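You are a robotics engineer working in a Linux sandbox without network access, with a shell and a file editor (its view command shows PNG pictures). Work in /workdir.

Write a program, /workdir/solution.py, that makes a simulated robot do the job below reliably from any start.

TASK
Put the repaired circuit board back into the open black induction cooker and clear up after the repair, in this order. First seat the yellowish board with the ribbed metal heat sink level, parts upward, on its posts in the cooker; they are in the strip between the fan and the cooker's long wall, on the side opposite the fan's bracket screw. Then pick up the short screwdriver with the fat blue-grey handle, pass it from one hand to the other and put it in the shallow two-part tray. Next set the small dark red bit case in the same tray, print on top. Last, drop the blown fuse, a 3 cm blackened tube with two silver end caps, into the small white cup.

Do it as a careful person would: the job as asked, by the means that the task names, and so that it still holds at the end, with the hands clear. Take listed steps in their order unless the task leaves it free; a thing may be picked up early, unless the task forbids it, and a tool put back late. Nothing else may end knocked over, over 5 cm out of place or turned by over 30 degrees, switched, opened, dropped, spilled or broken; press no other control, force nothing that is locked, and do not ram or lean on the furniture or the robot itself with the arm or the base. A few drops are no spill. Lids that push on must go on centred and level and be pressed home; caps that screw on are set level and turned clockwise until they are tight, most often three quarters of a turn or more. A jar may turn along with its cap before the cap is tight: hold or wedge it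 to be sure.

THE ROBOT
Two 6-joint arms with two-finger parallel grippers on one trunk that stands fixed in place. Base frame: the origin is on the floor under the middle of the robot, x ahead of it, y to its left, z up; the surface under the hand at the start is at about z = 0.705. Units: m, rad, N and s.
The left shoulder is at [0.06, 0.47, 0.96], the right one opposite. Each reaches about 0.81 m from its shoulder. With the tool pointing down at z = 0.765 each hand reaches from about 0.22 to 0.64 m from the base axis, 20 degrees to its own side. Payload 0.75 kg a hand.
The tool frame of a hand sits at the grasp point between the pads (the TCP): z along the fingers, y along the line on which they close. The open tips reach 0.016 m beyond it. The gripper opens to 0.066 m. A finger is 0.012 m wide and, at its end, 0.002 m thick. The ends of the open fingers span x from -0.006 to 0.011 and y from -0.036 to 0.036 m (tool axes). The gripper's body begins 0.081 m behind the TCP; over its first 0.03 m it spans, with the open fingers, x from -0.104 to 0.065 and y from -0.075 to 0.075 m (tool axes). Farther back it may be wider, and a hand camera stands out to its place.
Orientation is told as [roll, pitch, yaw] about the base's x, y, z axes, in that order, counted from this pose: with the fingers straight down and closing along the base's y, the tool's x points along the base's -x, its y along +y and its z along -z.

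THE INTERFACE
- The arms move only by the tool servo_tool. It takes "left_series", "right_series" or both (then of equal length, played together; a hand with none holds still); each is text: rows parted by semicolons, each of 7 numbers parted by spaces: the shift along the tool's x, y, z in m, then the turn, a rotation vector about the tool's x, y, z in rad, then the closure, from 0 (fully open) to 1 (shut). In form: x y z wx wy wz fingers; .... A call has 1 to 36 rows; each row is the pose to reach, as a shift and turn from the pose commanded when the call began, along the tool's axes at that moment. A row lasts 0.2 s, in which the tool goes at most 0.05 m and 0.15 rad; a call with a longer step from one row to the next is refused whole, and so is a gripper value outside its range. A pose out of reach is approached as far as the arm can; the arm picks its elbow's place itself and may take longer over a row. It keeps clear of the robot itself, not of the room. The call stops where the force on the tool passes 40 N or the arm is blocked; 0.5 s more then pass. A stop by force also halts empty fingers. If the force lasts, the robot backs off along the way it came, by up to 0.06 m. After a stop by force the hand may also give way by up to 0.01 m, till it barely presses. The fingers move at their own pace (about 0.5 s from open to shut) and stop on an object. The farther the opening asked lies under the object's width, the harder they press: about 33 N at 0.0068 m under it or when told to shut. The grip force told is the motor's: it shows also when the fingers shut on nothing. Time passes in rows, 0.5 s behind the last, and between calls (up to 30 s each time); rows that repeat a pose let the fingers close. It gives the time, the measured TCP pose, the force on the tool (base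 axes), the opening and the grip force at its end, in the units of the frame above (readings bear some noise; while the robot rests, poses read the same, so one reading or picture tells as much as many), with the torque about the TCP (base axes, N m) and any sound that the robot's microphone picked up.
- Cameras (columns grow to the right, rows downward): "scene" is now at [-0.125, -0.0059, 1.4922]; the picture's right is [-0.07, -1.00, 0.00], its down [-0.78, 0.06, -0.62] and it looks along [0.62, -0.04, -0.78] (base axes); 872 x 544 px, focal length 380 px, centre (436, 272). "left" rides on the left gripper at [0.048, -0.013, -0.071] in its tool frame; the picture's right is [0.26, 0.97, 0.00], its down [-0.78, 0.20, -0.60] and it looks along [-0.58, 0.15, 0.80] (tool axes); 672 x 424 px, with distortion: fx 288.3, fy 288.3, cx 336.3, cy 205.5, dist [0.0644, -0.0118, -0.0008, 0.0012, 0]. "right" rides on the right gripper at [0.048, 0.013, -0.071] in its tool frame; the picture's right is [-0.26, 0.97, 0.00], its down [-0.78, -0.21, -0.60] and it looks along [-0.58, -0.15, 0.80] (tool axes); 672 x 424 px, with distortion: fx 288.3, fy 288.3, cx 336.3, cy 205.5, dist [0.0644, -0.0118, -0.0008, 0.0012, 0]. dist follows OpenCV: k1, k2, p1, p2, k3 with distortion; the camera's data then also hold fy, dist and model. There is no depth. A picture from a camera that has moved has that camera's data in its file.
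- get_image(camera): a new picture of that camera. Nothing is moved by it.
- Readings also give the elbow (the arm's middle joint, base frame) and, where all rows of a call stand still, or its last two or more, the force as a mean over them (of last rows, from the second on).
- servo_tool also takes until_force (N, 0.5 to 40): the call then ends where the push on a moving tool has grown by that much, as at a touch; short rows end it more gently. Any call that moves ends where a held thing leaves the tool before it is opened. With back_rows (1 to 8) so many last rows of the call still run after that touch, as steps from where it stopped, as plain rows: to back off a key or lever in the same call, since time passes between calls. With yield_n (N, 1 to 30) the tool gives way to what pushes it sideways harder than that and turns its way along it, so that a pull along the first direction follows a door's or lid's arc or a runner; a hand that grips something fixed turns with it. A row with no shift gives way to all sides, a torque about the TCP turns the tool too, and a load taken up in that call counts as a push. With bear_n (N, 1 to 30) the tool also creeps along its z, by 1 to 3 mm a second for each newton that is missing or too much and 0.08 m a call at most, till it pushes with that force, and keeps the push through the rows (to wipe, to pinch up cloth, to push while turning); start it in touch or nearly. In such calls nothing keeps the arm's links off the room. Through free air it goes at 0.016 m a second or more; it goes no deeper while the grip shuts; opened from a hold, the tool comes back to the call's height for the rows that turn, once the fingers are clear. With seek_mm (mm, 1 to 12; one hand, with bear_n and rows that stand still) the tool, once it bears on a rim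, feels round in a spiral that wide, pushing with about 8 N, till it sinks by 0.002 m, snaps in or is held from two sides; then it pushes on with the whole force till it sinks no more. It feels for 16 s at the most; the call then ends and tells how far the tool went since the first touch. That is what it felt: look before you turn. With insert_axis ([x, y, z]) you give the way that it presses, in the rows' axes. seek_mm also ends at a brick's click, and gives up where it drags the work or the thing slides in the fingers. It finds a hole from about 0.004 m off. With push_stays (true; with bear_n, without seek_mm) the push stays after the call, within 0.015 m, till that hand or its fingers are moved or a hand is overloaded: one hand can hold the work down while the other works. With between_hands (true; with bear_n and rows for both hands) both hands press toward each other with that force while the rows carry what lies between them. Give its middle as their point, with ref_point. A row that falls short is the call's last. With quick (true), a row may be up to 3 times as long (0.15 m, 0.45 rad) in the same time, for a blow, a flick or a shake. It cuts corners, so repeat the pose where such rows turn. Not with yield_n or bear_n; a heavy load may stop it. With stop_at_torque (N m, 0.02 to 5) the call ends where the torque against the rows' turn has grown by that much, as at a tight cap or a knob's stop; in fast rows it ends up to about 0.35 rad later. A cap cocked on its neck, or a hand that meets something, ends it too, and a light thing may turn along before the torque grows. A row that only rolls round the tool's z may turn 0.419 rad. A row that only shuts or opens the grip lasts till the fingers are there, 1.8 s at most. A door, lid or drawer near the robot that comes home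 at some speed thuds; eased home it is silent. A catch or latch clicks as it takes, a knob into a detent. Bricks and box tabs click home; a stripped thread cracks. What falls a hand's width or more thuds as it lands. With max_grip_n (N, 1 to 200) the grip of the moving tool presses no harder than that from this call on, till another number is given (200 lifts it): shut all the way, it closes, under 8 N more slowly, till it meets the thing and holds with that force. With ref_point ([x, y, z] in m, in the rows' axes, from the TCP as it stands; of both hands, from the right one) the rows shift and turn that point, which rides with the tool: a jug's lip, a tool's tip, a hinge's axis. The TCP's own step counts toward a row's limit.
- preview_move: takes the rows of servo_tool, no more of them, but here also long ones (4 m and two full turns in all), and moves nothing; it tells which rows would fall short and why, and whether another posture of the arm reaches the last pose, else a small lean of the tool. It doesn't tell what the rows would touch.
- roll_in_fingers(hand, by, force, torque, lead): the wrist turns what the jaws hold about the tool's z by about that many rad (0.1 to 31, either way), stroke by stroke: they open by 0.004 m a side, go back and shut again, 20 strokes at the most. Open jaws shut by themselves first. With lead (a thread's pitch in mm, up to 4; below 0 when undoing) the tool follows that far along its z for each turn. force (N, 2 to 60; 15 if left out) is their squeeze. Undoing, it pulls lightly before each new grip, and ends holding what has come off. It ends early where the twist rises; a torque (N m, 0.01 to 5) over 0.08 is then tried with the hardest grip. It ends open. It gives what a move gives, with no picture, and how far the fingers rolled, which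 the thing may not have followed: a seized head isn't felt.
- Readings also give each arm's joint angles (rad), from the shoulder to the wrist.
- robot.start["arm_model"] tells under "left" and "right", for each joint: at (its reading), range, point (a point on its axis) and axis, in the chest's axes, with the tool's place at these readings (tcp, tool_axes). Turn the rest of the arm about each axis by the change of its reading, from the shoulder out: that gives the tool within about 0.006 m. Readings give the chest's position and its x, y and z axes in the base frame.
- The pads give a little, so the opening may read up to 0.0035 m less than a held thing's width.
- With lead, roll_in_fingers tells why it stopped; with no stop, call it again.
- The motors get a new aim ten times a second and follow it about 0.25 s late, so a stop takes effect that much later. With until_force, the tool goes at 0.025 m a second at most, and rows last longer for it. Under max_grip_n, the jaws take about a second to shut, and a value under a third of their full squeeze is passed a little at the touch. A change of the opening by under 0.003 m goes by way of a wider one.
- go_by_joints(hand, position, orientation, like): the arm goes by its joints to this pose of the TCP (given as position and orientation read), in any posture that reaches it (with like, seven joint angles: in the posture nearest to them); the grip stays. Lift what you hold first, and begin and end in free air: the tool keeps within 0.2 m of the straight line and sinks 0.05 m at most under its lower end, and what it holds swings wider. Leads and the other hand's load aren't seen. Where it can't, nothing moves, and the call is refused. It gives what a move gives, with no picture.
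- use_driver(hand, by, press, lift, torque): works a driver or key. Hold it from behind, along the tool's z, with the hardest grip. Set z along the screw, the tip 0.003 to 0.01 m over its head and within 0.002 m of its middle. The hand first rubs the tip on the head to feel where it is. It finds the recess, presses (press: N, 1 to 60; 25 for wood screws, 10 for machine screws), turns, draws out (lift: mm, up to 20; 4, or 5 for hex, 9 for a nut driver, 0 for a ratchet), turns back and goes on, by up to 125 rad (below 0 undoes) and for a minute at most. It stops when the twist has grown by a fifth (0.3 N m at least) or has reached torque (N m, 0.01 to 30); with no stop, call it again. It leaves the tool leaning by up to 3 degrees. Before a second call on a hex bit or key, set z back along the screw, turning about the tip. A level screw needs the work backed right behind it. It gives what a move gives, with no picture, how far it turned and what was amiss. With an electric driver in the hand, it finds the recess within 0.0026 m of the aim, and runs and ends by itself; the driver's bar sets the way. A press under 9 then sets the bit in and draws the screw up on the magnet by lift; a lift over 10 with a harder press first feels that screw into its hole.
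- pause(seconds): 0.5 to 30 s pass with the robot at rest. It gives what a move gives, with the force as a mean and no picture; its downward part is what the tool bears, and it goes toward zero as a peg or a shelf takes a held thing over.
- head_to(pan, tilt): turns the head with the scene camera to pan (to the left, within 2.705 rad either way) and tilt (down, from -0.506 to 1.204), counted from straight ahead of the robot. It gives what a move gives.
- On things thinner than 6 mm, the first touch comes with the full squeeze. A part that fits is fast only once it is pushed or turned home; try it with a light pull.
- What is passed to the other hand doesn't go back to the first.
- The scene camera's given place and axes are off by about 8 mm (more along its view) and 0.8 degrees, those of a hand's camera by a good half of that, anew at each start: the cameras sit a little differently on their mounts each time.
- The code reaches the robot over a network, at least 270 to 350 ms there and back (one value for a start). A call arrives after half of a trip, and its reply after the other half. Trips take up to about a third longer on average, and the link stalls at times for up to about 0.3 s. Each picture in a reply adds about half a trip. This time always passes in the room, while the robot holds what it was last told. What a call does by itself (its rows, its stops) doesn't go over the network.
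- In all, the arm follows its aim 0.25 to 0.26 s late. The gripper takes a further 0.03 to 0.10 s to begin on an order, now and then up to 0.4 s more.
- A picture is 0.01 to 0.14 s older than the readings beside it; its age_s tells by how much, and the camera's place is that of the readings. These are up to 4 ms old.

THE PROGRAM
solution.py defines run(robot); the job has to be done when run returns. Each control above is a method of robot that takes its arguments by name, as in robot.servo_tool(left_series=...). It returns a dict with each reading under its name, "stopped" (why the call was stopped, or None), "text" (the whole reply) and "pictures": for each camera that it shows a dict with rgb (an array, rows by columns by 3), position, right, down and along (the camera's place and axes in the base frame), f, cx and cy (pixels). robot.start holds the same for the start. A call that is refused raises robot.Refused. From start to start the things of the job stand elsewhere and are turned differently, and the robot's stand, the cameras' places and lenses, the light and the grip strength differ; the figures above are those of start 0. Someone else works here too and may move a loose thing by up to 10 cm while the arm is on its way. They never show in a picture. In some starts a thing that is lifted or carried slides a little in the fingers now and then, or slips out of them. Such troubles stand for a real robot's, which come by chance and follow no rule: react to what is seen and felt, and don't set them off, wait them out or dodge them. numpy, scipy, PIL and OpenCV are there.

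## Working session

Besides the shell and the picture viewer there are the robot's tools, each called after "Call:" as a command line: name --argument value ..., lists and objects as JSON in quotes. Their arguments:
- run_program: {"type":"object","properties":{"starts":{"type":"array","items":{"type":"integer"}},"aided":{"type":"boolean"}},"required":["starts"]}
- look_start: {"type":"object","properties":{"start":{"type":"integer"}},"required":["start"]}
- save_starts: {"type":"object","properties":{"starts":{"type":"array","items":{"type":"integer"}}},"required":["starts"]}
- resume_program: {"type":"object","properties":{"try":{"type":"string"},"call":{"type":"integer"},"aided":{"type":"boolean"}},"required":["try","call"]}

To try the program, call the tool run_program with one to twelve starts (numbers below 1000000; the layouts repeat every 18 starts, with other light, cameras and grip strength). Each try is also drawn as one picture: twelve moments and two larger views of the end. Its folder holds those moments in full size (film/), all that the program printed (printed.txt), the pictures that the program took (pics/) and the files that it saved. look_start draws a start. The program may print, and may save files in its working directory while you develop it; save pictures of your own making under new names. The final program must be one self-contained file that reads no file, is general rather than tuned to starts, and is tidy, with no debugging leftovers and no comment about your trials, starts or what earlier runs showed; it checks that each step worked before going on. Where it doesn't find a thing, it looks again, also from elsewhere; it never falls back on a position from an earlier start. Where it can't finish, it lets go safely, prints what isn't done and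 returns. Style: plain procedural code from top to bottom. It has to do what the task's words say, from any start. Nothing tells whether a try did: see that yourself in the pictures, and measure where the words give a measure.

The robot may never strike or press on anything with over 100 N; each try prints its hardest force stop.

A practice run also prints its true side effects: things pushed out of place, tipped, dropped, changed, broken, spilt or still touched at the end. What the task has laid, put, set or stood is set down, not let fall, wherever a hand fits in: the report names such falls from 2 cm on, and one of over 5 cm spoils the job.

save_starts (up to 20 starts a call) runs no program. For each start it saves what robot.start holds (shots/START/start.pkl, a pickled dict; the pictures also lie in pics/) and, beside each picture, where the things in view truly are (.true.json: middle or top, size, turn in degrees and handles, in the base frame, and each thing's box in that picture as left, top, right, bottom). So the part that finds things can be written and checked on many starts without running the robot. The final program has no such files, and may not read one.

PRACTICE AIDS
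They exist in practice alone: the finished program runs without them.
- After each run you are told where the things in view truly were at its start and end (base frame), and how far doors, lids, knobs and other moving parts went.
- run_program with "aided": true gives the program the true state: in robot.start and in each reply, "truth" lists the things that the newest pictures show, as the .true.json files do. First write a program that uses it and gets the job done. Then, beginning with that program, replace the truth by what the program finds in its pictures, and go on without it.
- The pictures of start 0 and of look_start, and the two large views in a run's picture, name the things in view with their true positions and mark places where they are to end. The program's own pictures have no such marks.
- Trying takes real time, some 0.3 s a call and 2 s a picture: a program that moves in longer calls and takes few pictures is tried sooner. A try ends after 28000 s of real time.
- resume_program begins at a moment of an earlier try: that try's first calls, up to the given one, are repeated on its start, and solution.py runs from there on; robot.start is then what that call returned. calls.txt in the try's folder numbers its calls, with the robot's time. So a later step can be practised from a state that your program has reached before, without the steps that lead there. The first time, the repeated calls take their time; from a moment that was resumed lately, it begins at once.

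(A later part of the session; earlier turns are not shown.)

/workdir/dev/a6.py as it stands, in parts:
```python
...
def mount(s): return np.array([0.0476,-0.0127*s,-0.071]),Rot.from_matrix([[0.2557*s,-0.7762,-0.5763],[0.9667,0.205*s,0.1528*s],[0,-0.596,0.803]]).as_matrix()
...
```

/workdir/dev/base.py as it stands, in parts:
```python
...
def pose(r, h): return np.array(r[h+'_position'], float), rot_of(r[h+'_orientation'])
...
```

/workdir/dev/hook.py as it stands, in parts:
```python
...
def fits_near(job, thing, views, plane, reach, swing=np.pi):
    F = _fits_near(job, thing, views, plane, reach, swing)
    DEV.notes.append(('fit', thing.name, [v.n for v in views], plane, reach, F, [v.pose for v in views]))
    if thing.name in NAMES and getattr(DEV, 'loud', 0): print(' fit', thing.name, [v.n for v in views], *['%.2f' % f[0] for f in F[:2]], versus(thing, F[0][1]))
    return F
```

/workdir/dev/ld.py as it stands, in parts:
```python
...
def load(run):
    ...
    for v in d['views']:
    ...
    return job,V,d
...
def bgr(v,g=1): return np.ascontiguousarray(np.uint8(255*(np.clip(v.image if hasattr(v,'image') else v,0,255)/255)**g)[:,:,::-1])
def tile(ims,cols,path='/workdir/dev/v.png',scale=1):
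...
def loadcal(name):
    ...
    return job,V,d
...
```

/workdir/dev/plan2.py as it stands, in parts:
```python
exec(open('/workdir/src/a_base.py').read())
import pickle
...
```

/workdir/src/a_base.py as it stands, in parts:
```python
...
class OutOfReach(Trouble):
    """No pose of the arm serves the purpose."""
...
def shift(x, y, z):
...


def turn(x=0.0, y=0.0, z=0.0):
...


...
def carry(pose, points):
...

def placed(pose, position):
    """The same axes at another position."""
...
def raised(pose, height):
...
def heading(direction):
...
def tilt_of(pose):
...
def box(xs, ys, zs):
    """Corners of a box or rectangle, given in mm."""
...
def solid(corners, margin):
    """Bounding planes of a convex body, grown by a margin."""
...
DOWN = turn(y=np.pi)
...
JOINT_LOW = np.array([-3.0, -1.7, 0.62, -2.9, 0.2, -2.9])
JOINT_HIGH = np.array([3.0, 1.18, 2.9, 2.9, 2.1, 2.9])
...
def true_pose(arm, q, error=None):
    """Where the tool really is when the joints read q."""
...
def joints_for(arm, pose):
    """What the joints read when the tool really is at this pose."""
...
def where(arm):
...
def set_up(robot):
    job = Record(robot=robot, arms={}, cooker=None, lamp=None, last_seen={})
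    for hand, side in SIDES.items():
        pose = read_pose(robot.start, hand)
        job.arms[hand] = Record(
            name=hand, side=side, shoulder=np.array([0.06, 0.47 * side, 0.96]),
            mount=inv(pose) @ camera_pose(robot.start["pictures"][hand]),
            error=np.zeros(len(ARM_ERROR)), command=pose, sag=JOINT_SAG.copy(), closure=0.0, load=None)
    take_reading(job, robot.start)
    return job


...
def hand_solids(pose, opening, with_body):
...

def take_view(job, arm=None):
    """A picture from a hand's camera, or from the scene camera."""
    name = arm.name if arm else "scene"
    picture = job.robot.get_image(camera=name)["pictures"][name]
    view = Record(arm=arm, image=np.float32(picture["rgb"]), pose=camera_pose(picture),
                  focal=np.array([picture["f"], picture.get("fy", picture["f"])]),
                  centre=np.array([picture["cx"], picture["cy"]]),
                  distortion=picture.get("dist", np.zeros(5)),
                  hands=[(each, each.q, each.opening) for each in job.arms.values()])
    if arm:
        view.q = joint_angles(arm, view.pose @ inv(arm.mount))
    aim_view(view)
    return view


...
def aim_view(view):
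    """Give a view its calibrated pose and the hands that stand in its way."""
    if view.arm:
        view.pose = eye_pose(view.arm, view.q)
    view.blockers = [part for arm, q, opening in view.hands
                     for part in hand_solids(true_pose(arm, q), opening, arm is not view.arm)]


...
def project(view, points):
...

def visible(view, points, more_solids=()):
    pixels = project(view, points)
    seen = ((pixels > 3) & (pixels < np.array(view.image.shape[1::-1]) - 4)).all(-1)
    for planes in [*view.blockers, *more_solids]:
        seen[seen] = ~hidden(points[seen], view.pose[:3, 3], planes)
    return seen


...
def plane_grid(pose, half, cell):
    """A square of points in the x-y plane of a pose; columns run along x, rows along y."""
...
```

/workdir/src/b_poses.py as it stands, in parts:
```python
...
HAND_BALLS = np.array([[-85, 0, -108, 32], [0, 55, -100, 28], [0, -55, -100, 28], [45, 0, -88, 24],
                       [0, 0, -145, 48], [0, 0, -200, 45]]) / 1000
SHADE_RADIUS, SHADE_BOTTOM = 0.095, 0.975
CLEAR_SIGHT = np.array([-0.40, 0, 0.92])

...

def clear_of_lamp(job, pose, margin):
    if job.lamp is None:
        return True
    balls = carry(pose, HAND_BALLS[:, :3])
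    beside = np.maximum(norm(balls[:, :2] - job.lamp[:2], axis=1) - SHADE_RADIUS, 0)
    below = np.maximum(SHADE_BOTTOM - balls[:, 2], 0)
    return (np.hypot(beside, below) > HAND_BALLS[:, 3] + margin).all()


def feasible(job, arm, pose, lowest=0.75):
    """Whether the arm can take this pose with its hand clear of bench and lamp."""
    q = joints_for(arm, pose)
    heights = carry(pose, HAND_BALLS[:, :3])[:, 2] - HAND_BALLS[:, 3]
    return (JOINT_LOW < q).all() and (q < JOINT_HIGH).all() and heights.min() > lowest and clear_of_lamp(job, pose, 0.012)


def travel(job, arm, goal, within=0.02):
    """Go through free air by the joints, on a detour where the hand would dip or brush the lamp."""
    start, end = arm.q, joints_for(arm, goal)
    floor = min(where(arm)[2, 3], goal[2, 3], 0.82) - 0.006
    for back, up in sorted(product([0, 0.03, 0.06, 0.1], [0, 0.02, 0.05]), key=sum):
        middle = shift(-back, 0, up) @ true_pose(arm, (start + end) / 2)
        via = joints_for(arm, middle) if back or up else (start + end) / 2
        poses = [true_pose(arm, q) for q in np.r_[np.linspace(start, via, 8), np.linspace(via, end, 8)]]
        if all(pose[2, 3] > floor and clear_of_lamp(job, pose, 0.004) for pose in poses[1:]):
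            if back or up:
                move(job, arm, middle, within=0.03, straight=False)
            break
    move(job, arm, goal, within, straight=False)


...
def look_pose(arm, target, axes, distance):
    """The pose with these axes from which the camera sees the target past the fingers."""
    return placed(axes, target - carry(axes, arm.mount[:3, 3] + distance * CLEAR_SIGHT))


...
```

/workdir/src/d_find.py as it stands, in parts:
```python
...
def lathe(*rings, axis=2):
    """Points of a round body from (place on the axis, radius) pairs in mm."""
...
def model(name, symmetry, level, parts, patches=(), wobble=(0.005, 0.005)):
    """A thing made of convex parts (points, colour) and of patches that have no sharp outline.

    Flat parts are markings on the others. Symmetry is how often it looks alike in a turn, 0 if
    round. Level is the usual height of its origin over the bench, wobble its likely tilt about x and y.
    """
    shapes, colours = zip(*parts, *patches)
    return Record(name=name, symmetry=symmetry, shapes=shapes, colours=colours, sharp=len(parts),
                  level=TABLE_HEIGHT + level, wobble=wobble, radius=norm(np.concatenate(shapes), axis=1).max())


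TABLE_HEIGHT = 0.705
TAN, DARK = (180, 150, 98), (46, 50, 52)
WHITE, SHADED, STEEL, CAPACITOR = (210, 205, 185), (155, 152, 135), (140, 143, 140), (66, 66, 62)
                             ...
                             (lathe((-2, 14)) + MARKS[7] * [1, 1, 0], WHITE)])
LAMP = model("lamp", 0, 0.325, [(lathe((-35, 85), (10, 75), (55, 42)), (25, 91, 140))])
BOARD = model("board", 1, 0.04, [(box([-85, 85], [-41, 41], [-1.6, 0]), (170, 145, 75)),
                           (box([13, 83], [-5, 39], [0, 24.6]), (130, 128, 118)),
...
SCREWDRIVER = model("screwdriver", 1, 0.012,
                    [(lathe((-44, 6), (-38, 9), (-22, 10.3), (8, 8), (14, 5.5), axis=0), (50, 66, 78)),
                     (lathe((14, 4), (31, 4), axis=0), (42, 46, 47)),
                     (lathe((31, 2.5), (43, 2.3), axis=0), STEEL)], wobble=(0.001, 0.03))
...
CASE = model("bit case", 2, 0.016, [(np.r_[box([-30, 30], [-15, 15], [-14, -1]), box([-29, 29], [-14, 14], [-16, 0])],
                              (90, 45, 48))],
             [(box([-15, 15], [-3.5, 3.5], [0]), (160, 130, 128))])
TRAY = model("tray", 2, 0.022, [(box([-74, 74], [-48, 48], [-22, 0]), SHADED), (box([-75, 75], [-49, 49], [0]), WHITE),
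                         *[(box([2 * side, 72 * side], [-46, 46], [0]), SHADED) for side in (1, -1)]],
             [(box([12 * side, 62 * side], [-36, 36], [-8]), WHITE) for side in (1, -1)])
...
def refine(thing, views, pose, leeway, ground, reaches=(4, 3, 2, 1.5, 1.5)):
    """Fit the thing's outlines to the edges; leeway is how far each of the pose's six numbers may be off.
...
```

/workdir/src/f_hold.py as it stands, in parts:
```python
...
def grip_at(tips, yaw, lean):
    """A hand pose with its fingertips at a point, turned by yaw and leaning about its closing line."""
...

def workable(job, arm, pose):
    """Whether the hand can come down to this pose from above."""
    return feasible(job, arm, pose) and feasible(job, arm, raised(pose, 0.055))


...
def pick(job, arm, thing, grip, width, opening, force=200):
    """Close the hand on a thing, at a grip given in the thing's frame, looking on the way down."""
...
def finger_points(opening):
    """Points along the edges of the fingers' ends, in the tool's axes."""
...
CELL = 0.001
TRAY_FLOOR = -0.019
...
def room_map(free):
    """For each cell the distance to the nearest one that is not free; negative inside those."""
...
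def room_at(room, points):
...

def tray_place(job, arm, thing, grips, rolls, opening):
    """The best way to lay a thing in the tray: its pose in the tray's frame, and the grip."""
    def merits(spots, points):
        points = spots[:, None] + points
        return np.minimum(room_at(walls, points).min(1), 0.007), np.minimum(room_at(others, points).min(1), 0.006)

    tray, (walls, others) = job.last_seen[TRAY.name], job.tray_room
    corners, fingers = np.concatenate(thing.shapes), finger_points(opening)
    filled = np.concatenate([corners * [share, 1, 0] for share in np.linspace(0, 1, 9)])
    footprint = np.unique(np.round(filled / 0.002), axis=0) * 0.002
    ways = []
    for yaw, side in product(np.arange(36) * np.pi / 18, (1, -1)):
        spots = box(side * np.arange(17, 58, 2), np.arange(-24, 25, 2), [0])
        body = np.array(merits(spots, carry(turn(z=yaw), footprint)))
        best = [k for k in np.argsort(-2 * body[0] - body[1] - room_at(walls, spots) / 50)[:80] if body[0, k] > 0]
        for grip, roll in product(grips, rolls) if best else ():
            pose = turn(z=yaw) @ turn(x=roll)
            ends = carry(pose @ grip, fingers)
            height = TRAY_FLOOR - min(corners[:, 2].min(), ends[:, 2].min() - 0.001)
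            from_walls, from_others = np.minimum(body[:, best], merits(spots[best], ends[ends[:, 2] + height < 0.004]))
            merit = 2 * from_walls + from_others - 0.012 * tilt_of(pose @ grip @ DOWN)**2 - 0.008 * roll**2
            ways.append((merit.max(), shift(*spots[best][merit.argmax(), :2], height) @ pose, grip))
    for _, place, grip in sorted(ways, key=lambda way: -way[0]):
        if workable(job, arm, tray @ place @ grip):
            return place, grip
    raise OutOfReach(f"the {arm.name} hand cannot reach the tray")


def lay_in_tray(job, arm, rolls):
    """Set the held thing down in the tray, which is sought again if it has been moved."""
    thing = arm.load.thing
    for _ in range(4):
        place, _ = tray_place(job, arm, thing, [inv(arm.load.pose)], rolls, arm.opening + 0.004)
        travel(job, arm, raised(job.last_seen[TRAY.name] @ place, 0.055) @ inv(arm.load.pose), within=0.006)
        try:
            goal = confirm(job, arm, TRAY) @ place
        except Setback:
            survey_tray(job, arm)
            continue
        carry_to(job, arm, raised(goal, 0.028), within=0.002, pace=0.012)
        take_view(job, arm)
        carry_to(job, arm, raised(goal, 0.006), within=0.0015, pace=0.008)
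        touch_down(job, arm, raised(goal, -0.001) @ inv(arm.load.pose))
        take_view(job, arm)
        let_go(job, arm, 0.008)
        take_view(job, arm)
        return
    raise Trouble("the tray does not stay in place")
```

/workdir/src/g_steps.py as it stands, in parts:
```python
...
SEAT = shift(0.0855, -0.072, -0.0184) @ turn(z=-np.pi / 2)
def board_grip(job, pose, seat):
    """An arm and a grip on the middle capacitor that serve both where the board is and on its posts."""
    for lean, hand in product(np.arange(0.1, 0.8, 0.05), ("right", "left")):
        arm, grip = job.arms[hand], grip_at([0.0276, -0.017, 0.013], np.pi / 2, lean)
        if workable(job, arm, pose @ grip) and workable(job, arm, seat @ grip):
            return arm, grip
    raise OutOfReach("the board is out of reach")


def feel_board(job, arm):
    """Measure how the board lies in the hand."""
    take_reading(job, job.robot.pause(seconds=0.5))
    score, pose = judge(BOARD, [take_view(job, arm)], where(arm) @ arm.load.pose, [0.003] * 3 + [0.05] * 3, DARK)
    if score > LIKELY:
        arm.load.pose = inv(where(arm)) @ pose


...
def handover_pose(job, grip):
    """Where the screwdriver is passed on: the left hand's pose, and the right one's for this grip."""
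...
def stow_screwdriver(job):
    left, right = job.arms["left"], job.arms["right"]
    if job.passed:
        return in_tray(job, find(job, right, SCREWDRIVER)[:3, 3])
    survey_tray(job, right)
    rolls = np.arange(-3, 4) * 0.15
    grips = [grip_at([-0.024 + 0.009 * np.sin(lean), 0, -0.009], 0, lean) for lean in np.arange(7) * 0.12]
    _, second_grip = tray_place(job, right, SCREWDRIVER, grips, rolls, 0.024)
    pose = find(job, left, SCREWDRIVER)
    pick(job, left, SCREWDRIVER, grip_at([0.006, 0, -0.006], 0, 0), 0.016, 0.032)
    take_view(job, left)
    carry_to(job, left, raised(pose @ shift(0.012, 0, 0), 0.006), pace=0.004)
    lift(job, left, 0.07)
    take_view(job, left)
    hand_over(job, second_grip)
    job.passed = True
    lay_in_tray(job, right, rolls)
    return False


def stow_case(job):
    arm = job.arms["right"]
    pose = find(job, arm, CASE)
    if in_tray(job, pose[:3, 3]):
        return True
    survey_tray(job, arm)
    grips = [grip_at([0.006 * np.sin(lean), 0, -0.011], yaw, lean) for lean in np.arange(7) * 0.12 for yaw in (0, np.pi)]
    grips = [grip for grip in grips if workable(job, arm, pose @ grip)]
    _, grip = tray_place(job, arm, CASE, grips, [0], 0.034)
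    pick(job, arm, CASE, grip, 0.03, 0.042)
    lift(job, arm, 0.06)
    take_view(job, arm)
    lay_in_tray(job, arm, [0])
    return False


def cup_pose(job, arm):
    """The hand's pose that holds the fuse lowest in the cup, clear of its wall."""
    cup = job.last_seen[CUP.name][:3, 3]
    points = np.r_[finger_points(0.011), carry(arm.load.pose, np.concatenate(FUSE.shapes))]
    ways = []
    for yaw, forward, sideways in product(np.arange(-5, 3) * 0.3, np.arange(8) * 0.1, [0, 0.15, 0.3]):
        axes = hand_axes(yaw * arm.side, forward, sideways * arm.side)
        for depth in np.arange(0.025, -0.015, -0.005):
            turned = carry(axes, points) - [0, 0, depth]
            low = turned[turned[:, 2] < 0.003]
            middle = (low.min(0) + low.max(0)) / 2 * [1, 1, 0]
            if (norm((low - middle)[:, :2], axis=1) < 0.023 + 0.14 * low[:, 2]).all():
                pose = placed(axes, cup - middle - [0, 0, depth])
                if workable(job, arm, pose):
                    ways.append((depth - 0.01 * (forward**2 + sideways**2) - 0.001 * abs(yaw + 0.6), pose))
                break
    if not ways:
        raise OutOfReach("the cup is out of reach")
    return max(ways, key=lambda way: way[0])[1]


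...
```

View /workdir/dev/v.png

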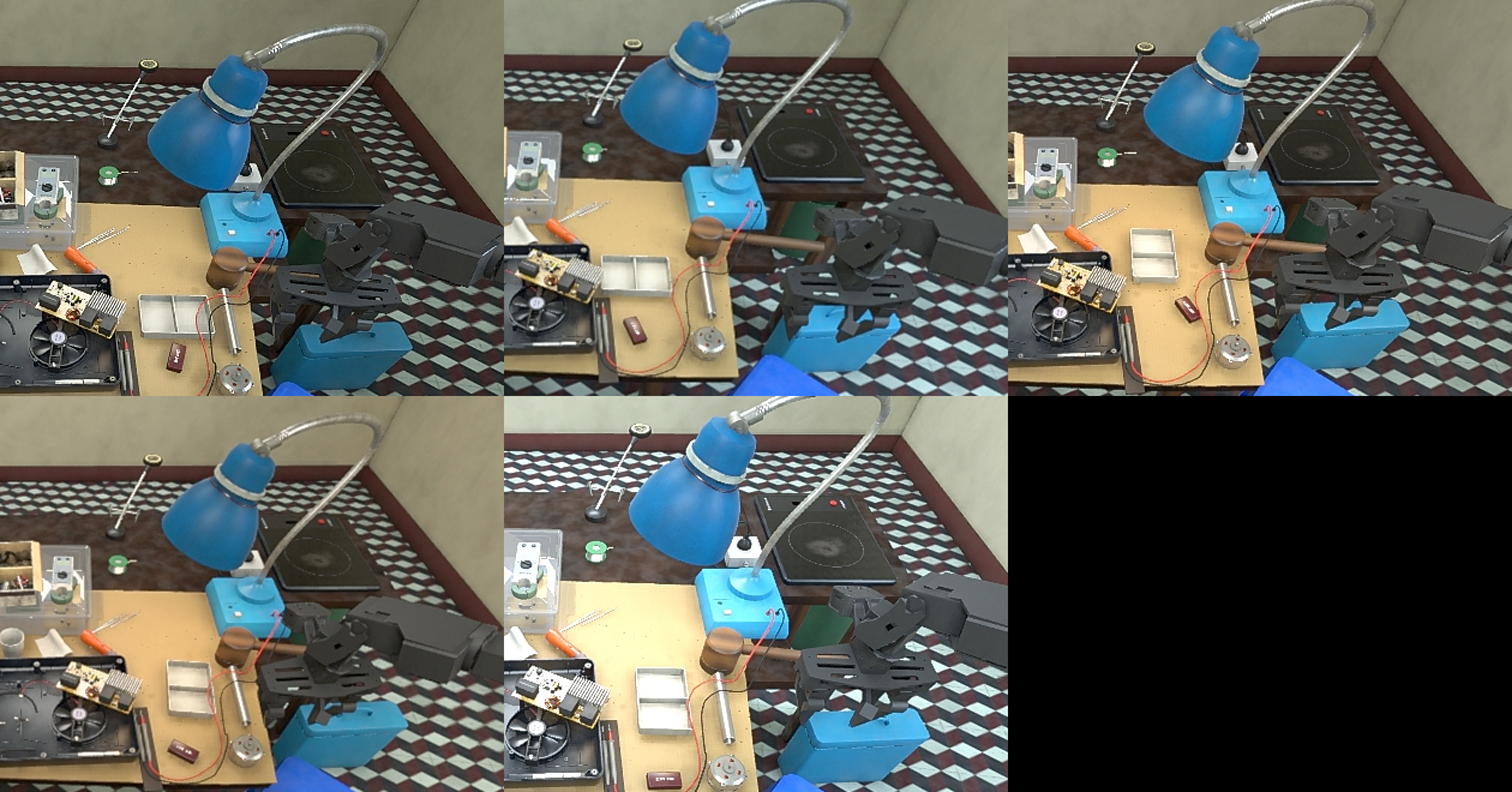

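```bash
cd /workdir; cat dev/f1.py | head -30; cat > dev/l2.py <<'E'
exec(open('/workdir/dev/ld.py').read())
SL=turn(x=0.314)
LAMP=model('lamp',0,0.296,[(carry(SL,lathe((0,89),(30,83),(60,68),(85,48),(98,34))),(25,91,140)),(carry(SL,lathe((112,32),(145,30),(156,20))),(25,91,140))],wobble=(0.03,0.03))
ims=[]
S=[]
for r in ('010_start0','010_start8','009_start0','009_start8'):
    job,V,d=load(r); S.append((job,V[0],d['true'][:3,3]))
for n in ('start4','start29','start49'):
    job,V,d=loadcal(n); c=job.cooker[:3,3]; S.append((job,[v for v in V if v.arm is None][0],[0.4026+round((c[0]-.4)/.05)*.05,0.084+round((c[1]-.084)/.05)*.05]))
for job,v,c in S:
    T=np.array([c[0]+0.2024,c[1]-0.311,1.001]); job.last_seen={}; job.cooker=None
    F=fits_near(job,LAMP,[v],shift(0.7,-0.1,LAMP.level),0.25); print([round(f[0],2) for f in F],(F[0][1][:3,3]-T)*1e3)
    im=cv2.resize(bgr(v,0.8),None,fx=3,fy=3,interpolation=cv2.INTER_CUBIC)
    for P,col in((shift(*T),(0,255,0)),(F[0][1],(0,0,255))):
        for s in LAMP.shapes: cv2.polylines(im,[cv2.convexHull(np.int32(project(v,carry(P,s))*3+1))],True,col,1)
    u=np.int32(project(v,T)*3); ims.append(im[max(u[1]-290,0):u[1]+130,u[0]-170:u[0]+230])
tile(ims,4)
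E
timeout 300 python dev/l2.py
```

```text
exec(open('/workdir/dev/ld.py').read())
def draw(v,thing,pose,col=(0,255,0),im=None,sc=1):
    im=cv2.resize(bgr(v,0.8),None,fx=sc,fy=sc,interpolation=cv2.INTER_CUBIC) if im is None else im
    for p in thing.shapes[:thing.sharp]: cv2.polylines(im,[cv2.convexHull(np.int32(((project(v,carry(pose,p))+0.5)*sc-0.5)*16))],True,col,1,cv2.LINE_AA,4)
    return im
NM={'board':('cooker circuit board',-0.0075),'screwdriver':('stubby screwdriver',0.004),'fuse':('blackened fuse',0.004),'bit case':('dark red bit case',0.012),'tray':('sorting tray',0.015),'cup':('parts washing cup',0.029)}
def tp(job,d,th): return tpose(job,d,*NM[th.name])
def err(th,a,b):
    e=np.r_[(b[:3,3]-a[:3,3])*1e3,np.degrees(heading(b[:3,0])-heading(a[:3,0]))]
    s=360/th.symmetry if th.symmetry else 1e-9; e[3]=(e[3]+s/2)%s-s/2; return '[%.1f %.1f %.1f %.1f]'%tuple(e)
RUNS=('start0','start8','start4','start29','start49')
def crop(v,thing,pose,size=300,ground=DARK,marks=True):
    c=project(v,pose[:3,3]); r=thing.radius*1.3*v.focal[0]/norm(pose[:3,3]-v.pose[:3,3]); sc=size/2/r
    M=np.float32([[sc,0,size/2-sc*c[0]],[0,sc,size/2-sc*c[1]]]); im=cv2.warpAffine(bgr(v,0.75),M,(size,size),flags=cv2.INTER_CUBIC)
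    if marks:
        o=outline_of(thing,pose,v,ground)
        if not len(o.points): return im
        add_edges(o,pose,1.5); P,px,cl=o.points,o.pixels,o.clearness; uv=project(v,carry(pose,P))
        for a,b,k in zip(uv,px,cl): cv2.circle(im,tuple(np.int32((M@[*a,1])*16)),12,(0,255,0) if k>0.5 and norm(a-b)<1.2 else (0,0,255),-1,cv2.LINE_AA,4)
    return im
def rpy(P): return '(%.1f %.1f)'%tuple(np.degrees([np.arcsin(P[2,0]),np.arcsin(P[2,1])]))Traceback (most recent call last):
  File "/workdir/dev/l2.py", line 7, in <module>
    job,V,d=load(r); S.append((job,V[0],d['true'][:3,3]))
                                        ~^^^^^^^^
KeyError: 'true'
```

View /workdir/dev/v.png

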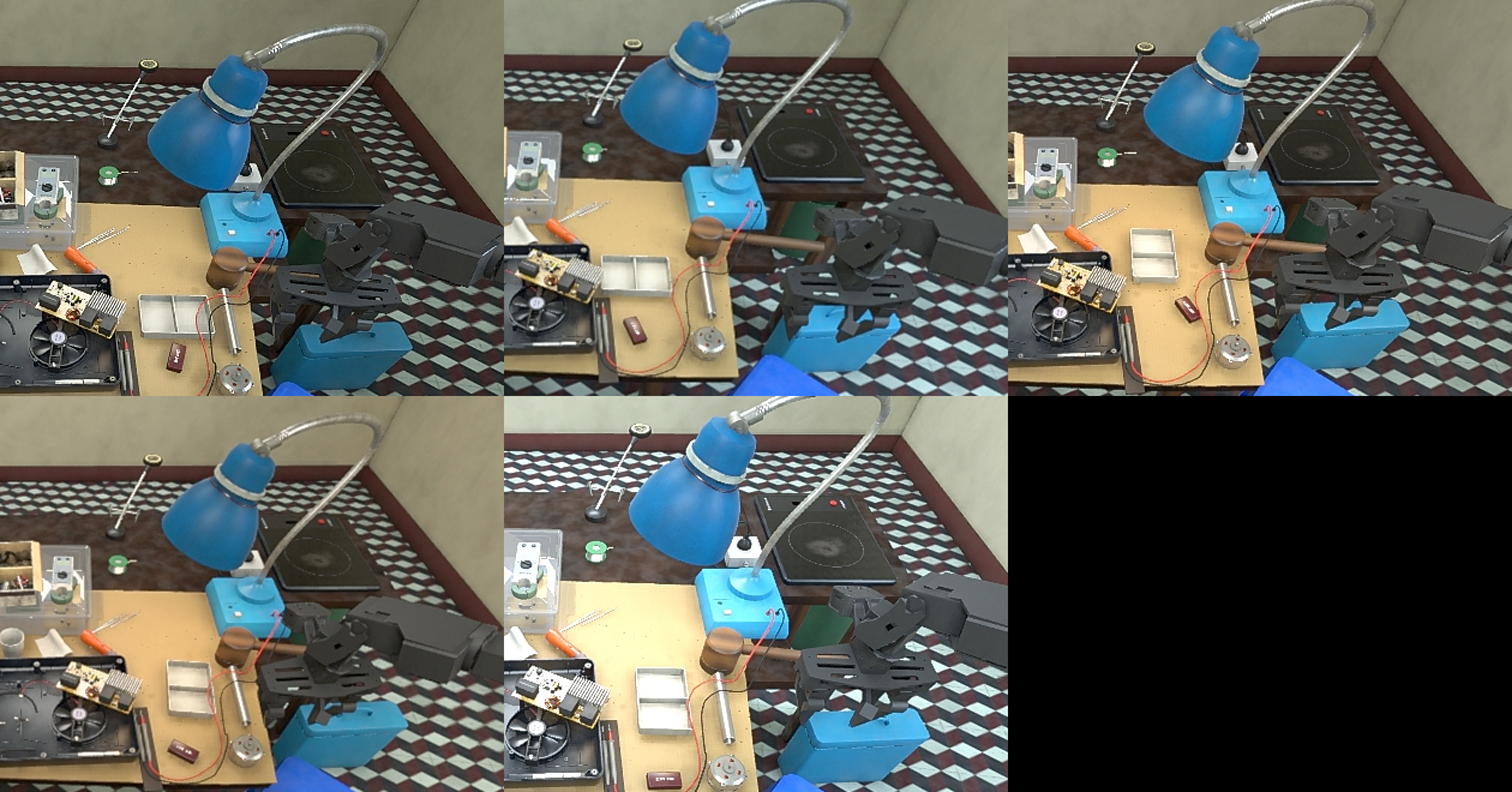

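```bash
cd /workdir; sed -i "s/,'009_start0','009_start8'//" dev/l2.py; timeout 300 python dev/l2.py
```

```text
[np.float64(0.42), np.float64(0.14)] [-10.49   2.34   1.07]
[np.float64(0.42)] [-27.32   8.61   1.57]
[np.float64(0.3)] [17.42 18.97  1.  ]
[np.float64(0.44)] [-8.66 19.35  1.08]
[np.float64(0.38)] [11.59  0.14  0.75]
```

View /workdir/dev/v.png

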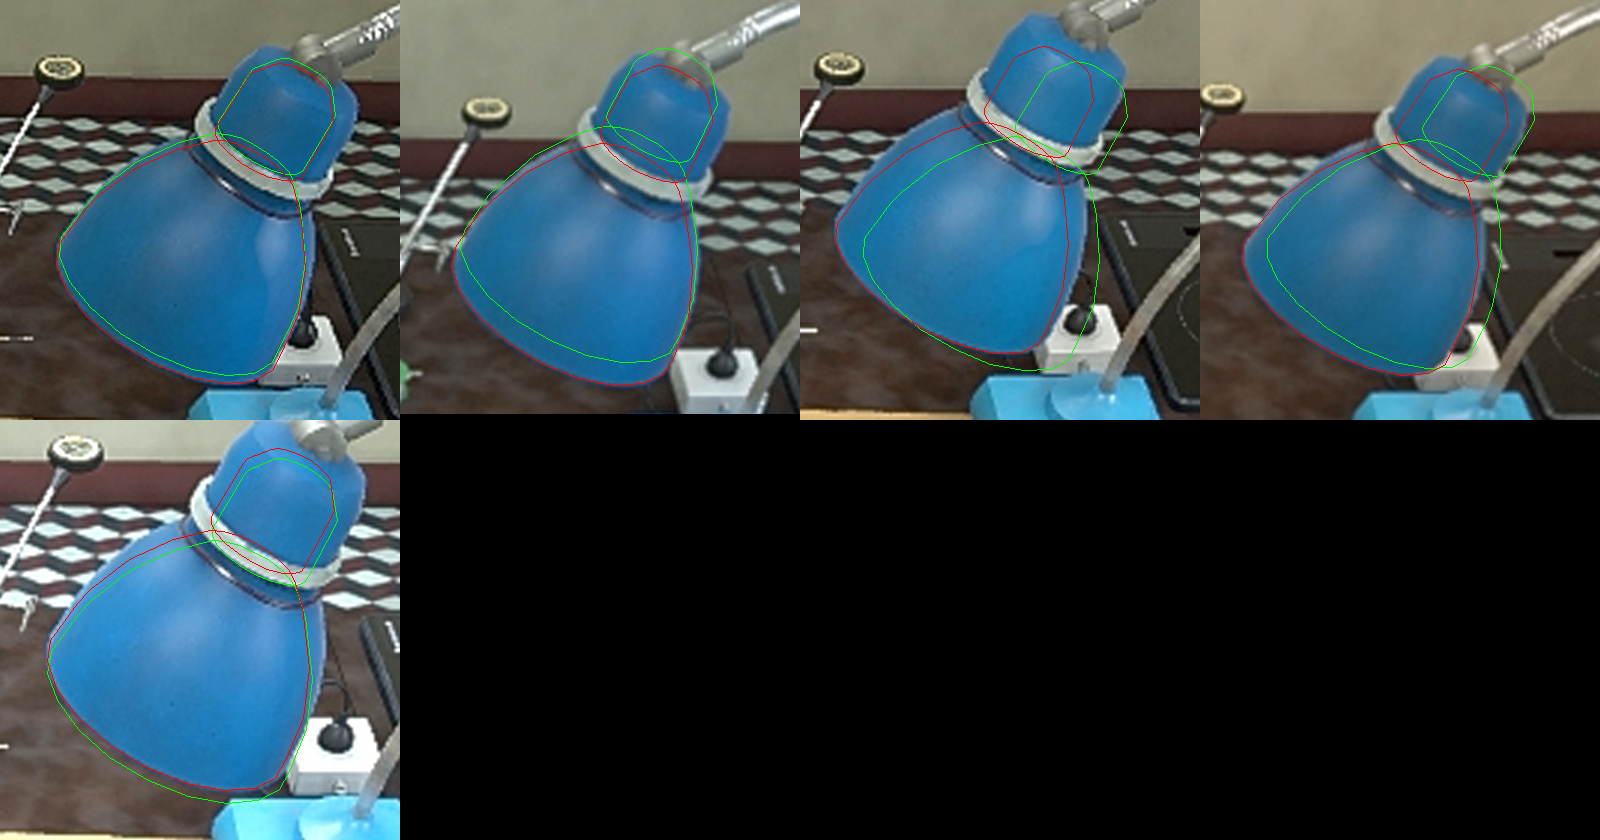

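```bash
cd /workdir; cat > dev/l2.py <<'E'
exec(open('/workdir/dev/ld.py').read())
SL=turn(x=0.314)
LAMP=model('lamp',0,0.296,[(carry(SL,lathe((0,89),(30,86),(60,73),(85,55),(95,45))),(25,91,140)),(carry(SL,lathe((115,40),(148,39),(160,28))),(25,91,140))],wobble=(0.03,0.03))
ims=[]
S=[]
for r in ('010_start0','010_start8'):
    job,V,d=load(r); S.append((job,V[0],d['true'][:3,3]))
for n in ('start4','start29','start49'):
    job,V,d=loadcal(n); c=job.cooker[:3,3]; S.append((job,[v for v in V if v.arm is None][0],[0.4026+round((c[0]-.4)/.05)*.05,0.084+round((c[1]-.084)/.05)*.05]))
for job,v,c in S:
    T=np.array([c[0]+0.2024,c[1]-0.311,1.001]); job.last_seen={}; ck=job.cooker; job.cooker=None
    F=fits_near(job,LAMP,[v],shift(0.7,-0.1,LAMP.level),0.25)
    s,P=refine(LAMP,[v],F[0][1],np.array([.03,.03,.03,.03,.03,.01]),DARK)
    eye=v.pose[:3,3]; r=P[:3,3]-eye; h=np.sqrt(r@r-(eye[2]-1.001)**2); Q=np.r_[eye[:2]+r[:2]/norm(r[:2])*h,1.001]
    print([round(float(f[0]),2) for f in F],(F[0][1][:3,3]-T)*1e3,'%.2f'%s,(P[:3,3]-T)*1e3,(Q-T)*1e3,'cooker',(ck[:2,3]-c[:2])*1e3)
    im=cv2.resize(bgr(v,0.8),None,fx=3,fy=3,interpolation=cv2.INTER_CUBIC)
    for s in LAMP.shapes: cv2.polylines(im,[cv2.convexHull(np.int32(project(v,carry(P,s))*3+1))],True,(0,0,255),1)
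    u=np.int32(project(v,T)*3); ims.append(im[max(u[1]-290,0):u[1]+130,u[0]-170:u[0]+230])
tile(ims,5,scale=0.7)
E
timeout 300 python dev/l2.py
```

```text
[0.61] [-15.16   4.99   4.77] 0.66 [-17.     5.44   7.38] [-21.56   6.85   0.  ] cooker [3.05 3.86]
[0.67] [-27.56   9.06   1.68] 0.68 [-25.53   8.28   1.11] [-26.17   8.41   0.  ] cooker [-4.11  0.97]
[0.47] [20.29 18.43  1.72] 0.69 [-19.34  26.77  28.87] [-36.23  31.2    0.  ] cooker [ 4.61 -4.75]
[0.61] [-7.51 20.09  2.11] 0.62 [-8.5  20.54  3.45] [-10.45  21.18   0.  ] cooker [ 4.9  -2.45]
[0.49] [10.95  1.8   1.39] 0.67 [-13.06   4.46  20.35] [-25.91   7.54   0.  ] cooker [-1.46 -2.91]
```

```bash
cd /workdir; python - <<'E'
import re
def sub(f,a,b,n=1):
    s=open(f).read(); assert s.count(a)>=1,(f,a); open(f,'w').write(s.replace(a,b) if n==0 else s.replace(a,b,n))
open('/workdir/dev/ed.py','w').write('''def sub(f,a,b,n=1):
    f='/workdir/'+f; s=open(f).read(); assert s.count(a)>=1,(f,a); open(f,'w').write(s.replace(a,b) if n==0 else s.replace(a,b,n))
def cut(f,a,b,new):
    f='/workdir/'+f; s=open(f).read(); i=s.index(a); j=s.index(b,i+1) if b else len(s); open(f,'w').write(s[:i]+new+s[j:])
''')
exec(open('/workdir/dev/ed.py').read())
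sub('src/a_base.py','''def take_view(job, arm=None):
    """A picture from a hand's camera, or from the scene camera."""''','''def take_view(job, arm=None, of_load=False):
    """A picture from a hand's camera, or from the scene camera, of what is held or else past it."""''')
sub('src/a_base.py','''                  hands=[(each, each.q, each.opening) for each in job.arms.values()])''','''                  hands=[(each, each.q, each.opening) for each in job.arms.values()],
                  loads=[solid(carry(where(each) @ each.load.pose, each.load.thing.points), 0.003)
                         for each in job.arms.values() if each.load and not of_load])''')
sub('src/a_base.py','''    view.blockers = [part for arm, q, opening in view.hands
                     for part in hand_solids(true_pose(arm, q), opening, arm is not view.arm)]''','''    view.blockers = view.loads + [part for arm, q, opening in view.hands
                                  for part in hand_solids(true_pose(arm, q), opening, arm is not view.arm)]''')
sub('src/a_base.py','def visible(view, points, more_solids=()):','def visible(view, points):')
sub('src/a_base.py','for planes in [*view.blockers, *more_solids]:','for planes in view.blockers:')
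sub('src/d_find.py','''    return Record(name=name, symmetry=symmetry, shapes=shapes, colours=colours, sharp=len(parts),
                  level=TABLE_HEIGHT + level, wobble=wobble, radius=norm(np.concatenate(shapes), axis=1).max())''','''    points = np.concatenate(shapes)
    return Record(name=name, symmetry=symmetry, shapes=shapes, colours=colours, sharp=len(parts), points=points,
                  level=TABLE_HEIGHT + level, wobble=wobble, radius=norm(points, axis=1).max())''')
cut('src/d_find.py','LAMP = model(','BOARD = model(','''LAMP = model("lamp", 0, 0.296,
             [(carry(SHADE_TILT, lathe((0, 90), (30, 87), (60, 74), (85, 56), (95, 45))), BLUE),
              (carry(SHADE_TILT, lathe((115, 40), (148, 39), (160, 28))), BLUE)], wobble=(0.03, 0.03))
''')
sub('src/d_find.py','TAN, DARK = (180, 150, 98), (46, 50, 52)','TAN, DARK, BLUE = (180, 150, 98), (46, 50, 52), (25, 91, 140)')
sub('src/b_poses.py','''SHADE_RADIUS, SHADE_BOTTOM = 0.095, 0.975
CLEAR_SIGHT = np.array([-0.40, 0, 0.92])''','''# The lamp's shade hangs askew; its place is the middle of its rim.
SHADE_RADIUS, SHADE_TILT = 0.095, turn(x=0.31)
# Lines of sight in the tool's axes: between open fingers, and beside what the left hand holds.
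BETWEEN_FINGERS, BESIDE_LOAD = np.array([-0.40, 0, 0.92]), np.array([-0.15, 0.55, 0.82])''')
cut('src/b_poses.py','def clear_of_lamp','def feasible','''def lamp_gap(job, pose):
    balls = carry(inv(shift(*job.lamp) @ SHADE_TILT) @ pose, HAND_BALLS[:, :3])
    beside = np.maximum(norm(balls[:, :2], axis=1) - SHADE_RADIUS, 0)
    return (np.hypot(beside, np.minimum(balls[:, 2], 0)) - HAND_BALLS[:, 3]).min()


''')
sub('src/b_poses.py','''    return (JOINT_LOW < q).all() and (q < JOINT_HIGH).all() and heights.min() > lowest and clear_of_lamp(job, pose, 0.012)''','''    return ((JOINT_LOW < q) & (q < JOINT_HIGH)).all() and heights.min() > lowest and lamp_gap(job, pose) > 0.025''')
sub('src/b_poses.py','clear_of_lamp(job, pose, 0.004)','lamp_gap(job, pose) > 0.02')
sub('src/a_base.py','cooker=None, lamp=None,','cooker=None, lamp=np.array([2.0, 0, 2.0]),')
sub('src/b_poses.py','''    """The pose with these axes from which the camera sees the target past the fingers."""
    return placed(axes, target - carry(axes, arm.mount[:3, 3] + distance * CLEAR_SIGHT))''','''    """The pose with these axes from which the camera sees the target past fingers and load."""
    sight = BESIDE_LOAD * [1, arm.side, 1] if arm.load else BETWEEN_FINGERS
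    return placed(axes, target - carry(axes, arm.mount[:3, 3] + distance * sight))''')
cut('src/f_hold.py','def tray_place','def lay_in_tray','''def tray_way(job, arm, thing, grips, side):
    """The best way to lay a thing in one part of the tray: its merit, its pose in the tray's frame, the grip."""
    def merits(spots, points):
        points = spots[:, None] + points
        return np.minimum(room_at(walls, points).min(1), 0.007), np.minimum(room_at(others, points).min(1), 0.006)

    tray, (walls, others) = job.last_seen[TRAY.name], job.tray_room
    fingers = finger_points(np.ptp(thing.points[:, 1]) + 0.004)
    filled = np.concatenate([thing.points * [share, 1, 0] for share in np.linspace(0, 1, 9)])
    footprint = np.unique(np.round(filled / 0.002), axis=0) * 0.002
    spots = box(side * np.arange(17, 58, 2), np.arange(-24, 25, 2), [0])
    rolls = np.arange(-4, 5) * 0.15 if thing is SCREWDRIVER else [0]
    ways = []
    for yaw in np.arange(36) * np.pi / 18:
        body = np.array(merits(spots, carry(turn(z=yaw), footprint)))
        best = [k for k in np.argsort(-2 * body[0] - body[1] - room_at(walls, spots) / 50)[:80] if body[0, k] > 0]
        for grip, roll, pitch in product(grips, rolls, [0, 0.15, -0.15]) if best else ():
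            pose = turn(z=yaw) @ turn(y=pitch) @ turn(x=roll)
            ends = carry(pose @ grip, fingers)
            height = TRAY_FLOOR - min(carry(pose, thing.points)[:, 2].min(), ends[:, 2].min() - 0.001)
            from_walls, from_others = np.minimum(body[:, best], merits(spots[best], ends[ends[:, 2] + height < 0.004]))
            merit = 2 * from_walls + from_others - 0.012 * tilt_of(pose @ grip @ DOWN)**2 - 0.008 * roll**2
            pose = shift(*spots[best][merit.argmax(), :2], height) @ pose
            gap = min(lamp_gap(job, raised(tray @ pose @ grip, HOVER)), 0.05)
            ways.append((merit.max() + 0.2 * gap - 0.03 * abs(pitch), pose, grip))
    ways.sort(key=lambda way: -way[0])
    return next((way for way in ways if workable(job, arm, tray @ way[1] @ way[2])), (-1, None, None))


def tray_place(job, arm, thing, grips):
    """Where in the tray to lay a thing, and by which grip; the screwdriver leaves a part for the case."""
    ways = []
    for side in (1, -1):
        merit, place, grip = tray_way(job, arm, thing, grips, side)
        if thing is SCREWDRIVER:
            merit += max(tray_way(job, arm, CASE, CASE_GRIPS[:6], -side)[0], -0.1)
        ways.append((merit, place, grip))
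    _, place, grip = max(ways, key=lambda way: way[0])
    if place is None:
        raise OutOfReach(f"the {arm.name} hand cannot reach the tray")
    return place, grip


''')
sub('src/f_hold.py','''def workable(job, arm, pose):''','''HOVER = 0.045
CASE_GRIPS = [grip_at([0.006 * np.sin(lean), 0, -0.011], yaw, lean)
              for lean in np.arange(5) * 0.12 for yaw in (0, np.pi)]


def workable(job, arm, pose):''')
sub('src/f_hold.py','0.055','HOVER',0)
sub('src/f_hold.py','def lay_in_tray(job, arm, rolls):','def lay_in_tray(job, arm):')
sub('src/f_hold.py','[inv(arm.load.pose)], rolls, arm.opening + 0.004)','[inv(arm.load.pose)])')
sub('src/g_steps.py','''    rolls = np.arange(-3, 4) * 0.15
''','')
sub('src/g_steps.py','np.arange(7) * 0.12]\n    _, second_grip = tray_place(job, right, SCREWDRIVER, grips, rolls, 0.024)','np.arange(4) * 0.15]\n    _, second_grip = tray_place(job, right, SCREWDRIVER, grips)')
sub('src/g_steps.py','lay_in_tray(job, right, rolls)','lay_in_tray(job, right)')
cut('src/g_steps.py','    grips = [grip_at([0.006 * np.sin(lean), 0, -0.011]','    pick(job, arm, CASE','''    _, grip = tray_place(job, arm, CASE, [grip for grip in CASE_GRIPS if workable(job, arm, pose @ grip)])
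''')
sub('src/g_steps.py','lay_in_tray(job, arm, [0])','lay_in_tray(job, arm)')
sub('src/g_steps.py','[take_view(job, arm)], where(arm) @ arm.load.pose','[take_view(job, arm, of_load=True)], where(arm) @ arm.load.pose')
cut('src/g_steps.py','    for lean, hand in product(np.arange(0.1, 0.8','def feel_board','''    ways = []
    for lean, arm in product(np.arange(0.1, 0.8, 0.05), job.arms.values()):
        grip = grip_at([0.0276, -0.017, 0.013], np.pi / 2, lean)
        if workable(job, arm, pose @ grip) and workable(job, arm, seat @ grip):
            ways.append((lean + strain(arm, pose @ grip) + strain(arm, seat @ grip), arm, grip))
    if not ways:
        raise OutOfReach("the board is out of reach")
    return min(ways, key=lambda way: way[0])[1:]


''')
sub('src/b_poses.py','def travel(','''def strain(arm, pose):
    """Grows as the elbow straightens, where the joints' friction reads as a large force."""
    return 5 * max(1.05 - joints_for(arm, pose)[2], 0)**2


def travel(''')
E
cat > dev/p1.py <<'E'
exec(open('/workdir/dev/ld.py').read())
import json
job,V,d=load('010_start0'); L,R=job.arms['left'],job.arms['right']; job.last_seen={}
x,y,_=np.moveaxis(abs(plane_grid(np.eye(4),0.11,CELL)),2,0); inside=(0.002<x)&(x<0.072)&(y<0.046)
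for s in eval(sys.argv[1]):
    T={}
    for f in glob.glob(f'/workdir/shots/{s}/pics/*.true.json'):
        for t in json.load(open(f))['things']: T[t['name']]=t
    c=np.array(T['cooker circuit board']['centre'])-[0.048,-0.113,0]; job.lamp=np.r_[c[:2]+[0.207+float(sys.argv[2]),-0.305],1.001]
    P=lambda n,dz: shift(*T[n]['centre'])@shift(0,0,dz)@turn(z=np.radians(T[n]['yaw']))
    job.last_seen={'tray':P('sorting tray',0.011),'cup':P('parts washing cup',0.025)}; t=time.time(); o='%2d'%s; job.tray_room=room_map(inside),room_map(x<1)
    def show(th,p,g,op):
        pts=np.r_[carry(p,th.points),[q for q in carry(p@g,finger_points(op)) if q[2]<0.004]]
        return ' | %3.0f %3.0f %3.0f yaw %4.0f roll %5.2f pitch %5.2f lean %.2f room %.0f lamp %.0f'%(*p[:3,3]*1e3,np.degrees(heading((job.last_seen['tray']@p)[:3,0])),np.arcsin(p[2,1]),np.arcsin(p[2,0]),tilt_of(g@DOWN),1e3*room_at(job.tray_room[0],pts).min(),1e3*lamp_gap(job,raised(job.last_seen['tray']@p@g,HOVER)))
    try:
        job.cooker=shift(c[0]+.0046,c[1],.735)@turn(z=.035); b=P('cooker circuit board',-.0117); a,g=board_grip(job,b,job.cooker@SEAT); o+=' %s %.2f el %.2f %.2f'%(a.name[0],tilt_of(g@DOWN),joints_for(a,b@g)[2],joints_for(a,job.cooker@SEAT@g)[2])
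        grips=[grip_at([-0.024+0.009*np.sin(l),0,-0.009],0,l) for l in np.arange(4)*0.15]
        p,g=tray_place(job,R,SCREWDRIVER,grips); o+=show(SCREWDRIVER,p,g,0.024)
        job.tray_room=room_map(inside),room_map(plane_grid(np.eye(4),0.11,CELL)[...,0]*p[0,3]<0)
        L.load=Record(pose=inv(grip_at([0.006,0,-0.006],0,0))); handover_pose(job,g)
        pose=P('dark red bit case',0.008)
        p,g=tray_place(job,R,CASE,[g for g in CASE_GRIPS if workable(job,R,pose@g)]); o+=show(CASE,p,g,0.034)
        L.load=Record(pose=inv(grip_at([-0.004,0,-0.0035],0,0))); q=cup_pose(job,L); o+=' | cup %.0f lean %.2f el %.2f'%(1e3*(q[2,3]-0.755),tilt_of(q@DOWN),joints_for(L,q)[2])
    except Trouble as e: o+=' '+str(e)
    print(o,'%.0fs'%(time.time()-t),flush=True)
E
(timeout 400 python dev/p1.py "[0,1,4,6,8,12,17]" 0 > /tmp/a.txt &  timeout 400 python dev/p1.py "[4,17,5,7,9]" -0.027; wait; cat /tmp/a.txt)
```

```text
 4 r 0.60 el 0.98 0.92 |  51   2  -2 yaw   67 roll -0.60 pitch  0.00 lean 0.00 room 3 lamp 27 | -37  -2   1 yaw  -63 roll  0.00 pitch  0.15 lean 0.24 room 6 lamp 27 | cup 0 lean 0.34 el 0.82 14s
17 l 0.50 el 1.25 0.92 |  29   6  -6 yaw   18 roll  0.00 pitch  0.00 lean 0.45 room 2 lamp 53 | -37  -8  -3 yaw  168 roll  0.00 pitch  0.00 lean 0.48 room 8 lamp 61 | cup -5 lean 0.20 el 0.70 12s
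 5 l 0.50 el 1.25 0.92 |  29   2  -3 yaw   10 roll  0.30 pitch  0.00 lean 0.30 room 3 lamp 47 | -35   2  -3 yaw  -20 roll  0.00 pitch  0.00 lean 0.48 room 7 lamp 61 | cup -5 lean 0.20 el 0.70 12s
 7 r 0.35 el 1.23 0.99 | -39   4  -5 yaw   37 roll -0.30 pitch  0.00 lean 0.00 room 4 lamp 48 | -33  -6   1 yaw  177 roll  0.00 pitch -0.15 lean 0.12 room 7 lamp 35 | cup 0 lean 0.42 el 0.67 11s
 9 r 0.35 el 1.23 0.99 | -43  -2  -5 yaw   70 roll -0.15 pitch  0.00 lean 0.30 room 3 lamp 49 |  37   0  -3 yaw -110 roll  0.00 pitch  0.00 lean 0.00 room 8 lamp 51 | cup 5 lean 0.43 el 0.65 11s
 0 r 0.35 el 1.15 0.94 |  41   2  -7 yaw  -30 roll  0.15 pitch  0.00 lean 0.00 room 5 lamp 63 | -37  -4  -3 yaw  -10 roll  0.00 pitch  0.00 lean 0.12 room 9 lamp 52 | cup -10 lean 0.10 el 0.77 15s
 1 l 0.25 el 1.14 0.94 | -31  -2  -5 yaw   23 roll  0.15 pitch  0.00 lean 0.30 room 3 lamp 46 |  35   2  -3 yaw  173 roll  0.00 pitch  0.00 lean 0.36 room 7 lamp 56 | cup -10 lean 0.00 el 0.70 12s
 4 r 0.60 el 0.98 0.92 |  53   0  -0 yaw  -73 roll  0.60 pitch  0.00 lean 0.30 room 2 lamp 50 | -37  -2   1 yaw  -63 roll  0.00 pitch  0.15 lean 0.24 room 6 lamp 39 | cup 0 lean 0.34 el 0.82 9s
 6 r 0.60 el 1.08 0.98 |  41   2  -7 yaw  -30 roll  0.15 pitch  0.00 lean 0.00 room 5 lamp 63 | -37  -4  -3 yaw  -10 roll  0.00 pitch  0.00 lean 0.12 room 9 lamp 52 | cup 10 lean 0.67 el 0.71 11s
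 8 l 0.75 el 1.29 0.84 | -39  -4  -5 yaw  -32 roll  0.30 pitch  0.00 lean 0.00 room 4 lamp 54 |  37  -4  -3 yaw -172 roll  0.00 pitch  0.00 lean 0.24 room 7 lamp 57 | cup 5 lean 0.43 el 0.70 11s
12 r 0.60 el 0.98 0.92 |  49  -2  -2 yaw  -72 roll  0.30 pitch  0.00 lean 0.45 room 3 lamp 59 | -35  -2  -3 yaw  108 roll  0.00 pitch  0.00 lean 0.24 room 7 lamp 39 | cup 0 lean 0.34 el 0.82 9s
17 l 0.50 el 1.25 0.92 |  31   2  -5 yaw    8 roll  0.15 pitch  0.00 lean 0.30 room 3 lamp 52 | -37  -8  -3 yaw  -12 roll  0.00 pitch  0.00 lean 0.36 room 8 lamp 52 | cup -5 lean 0.20 el 0.70 12s
```

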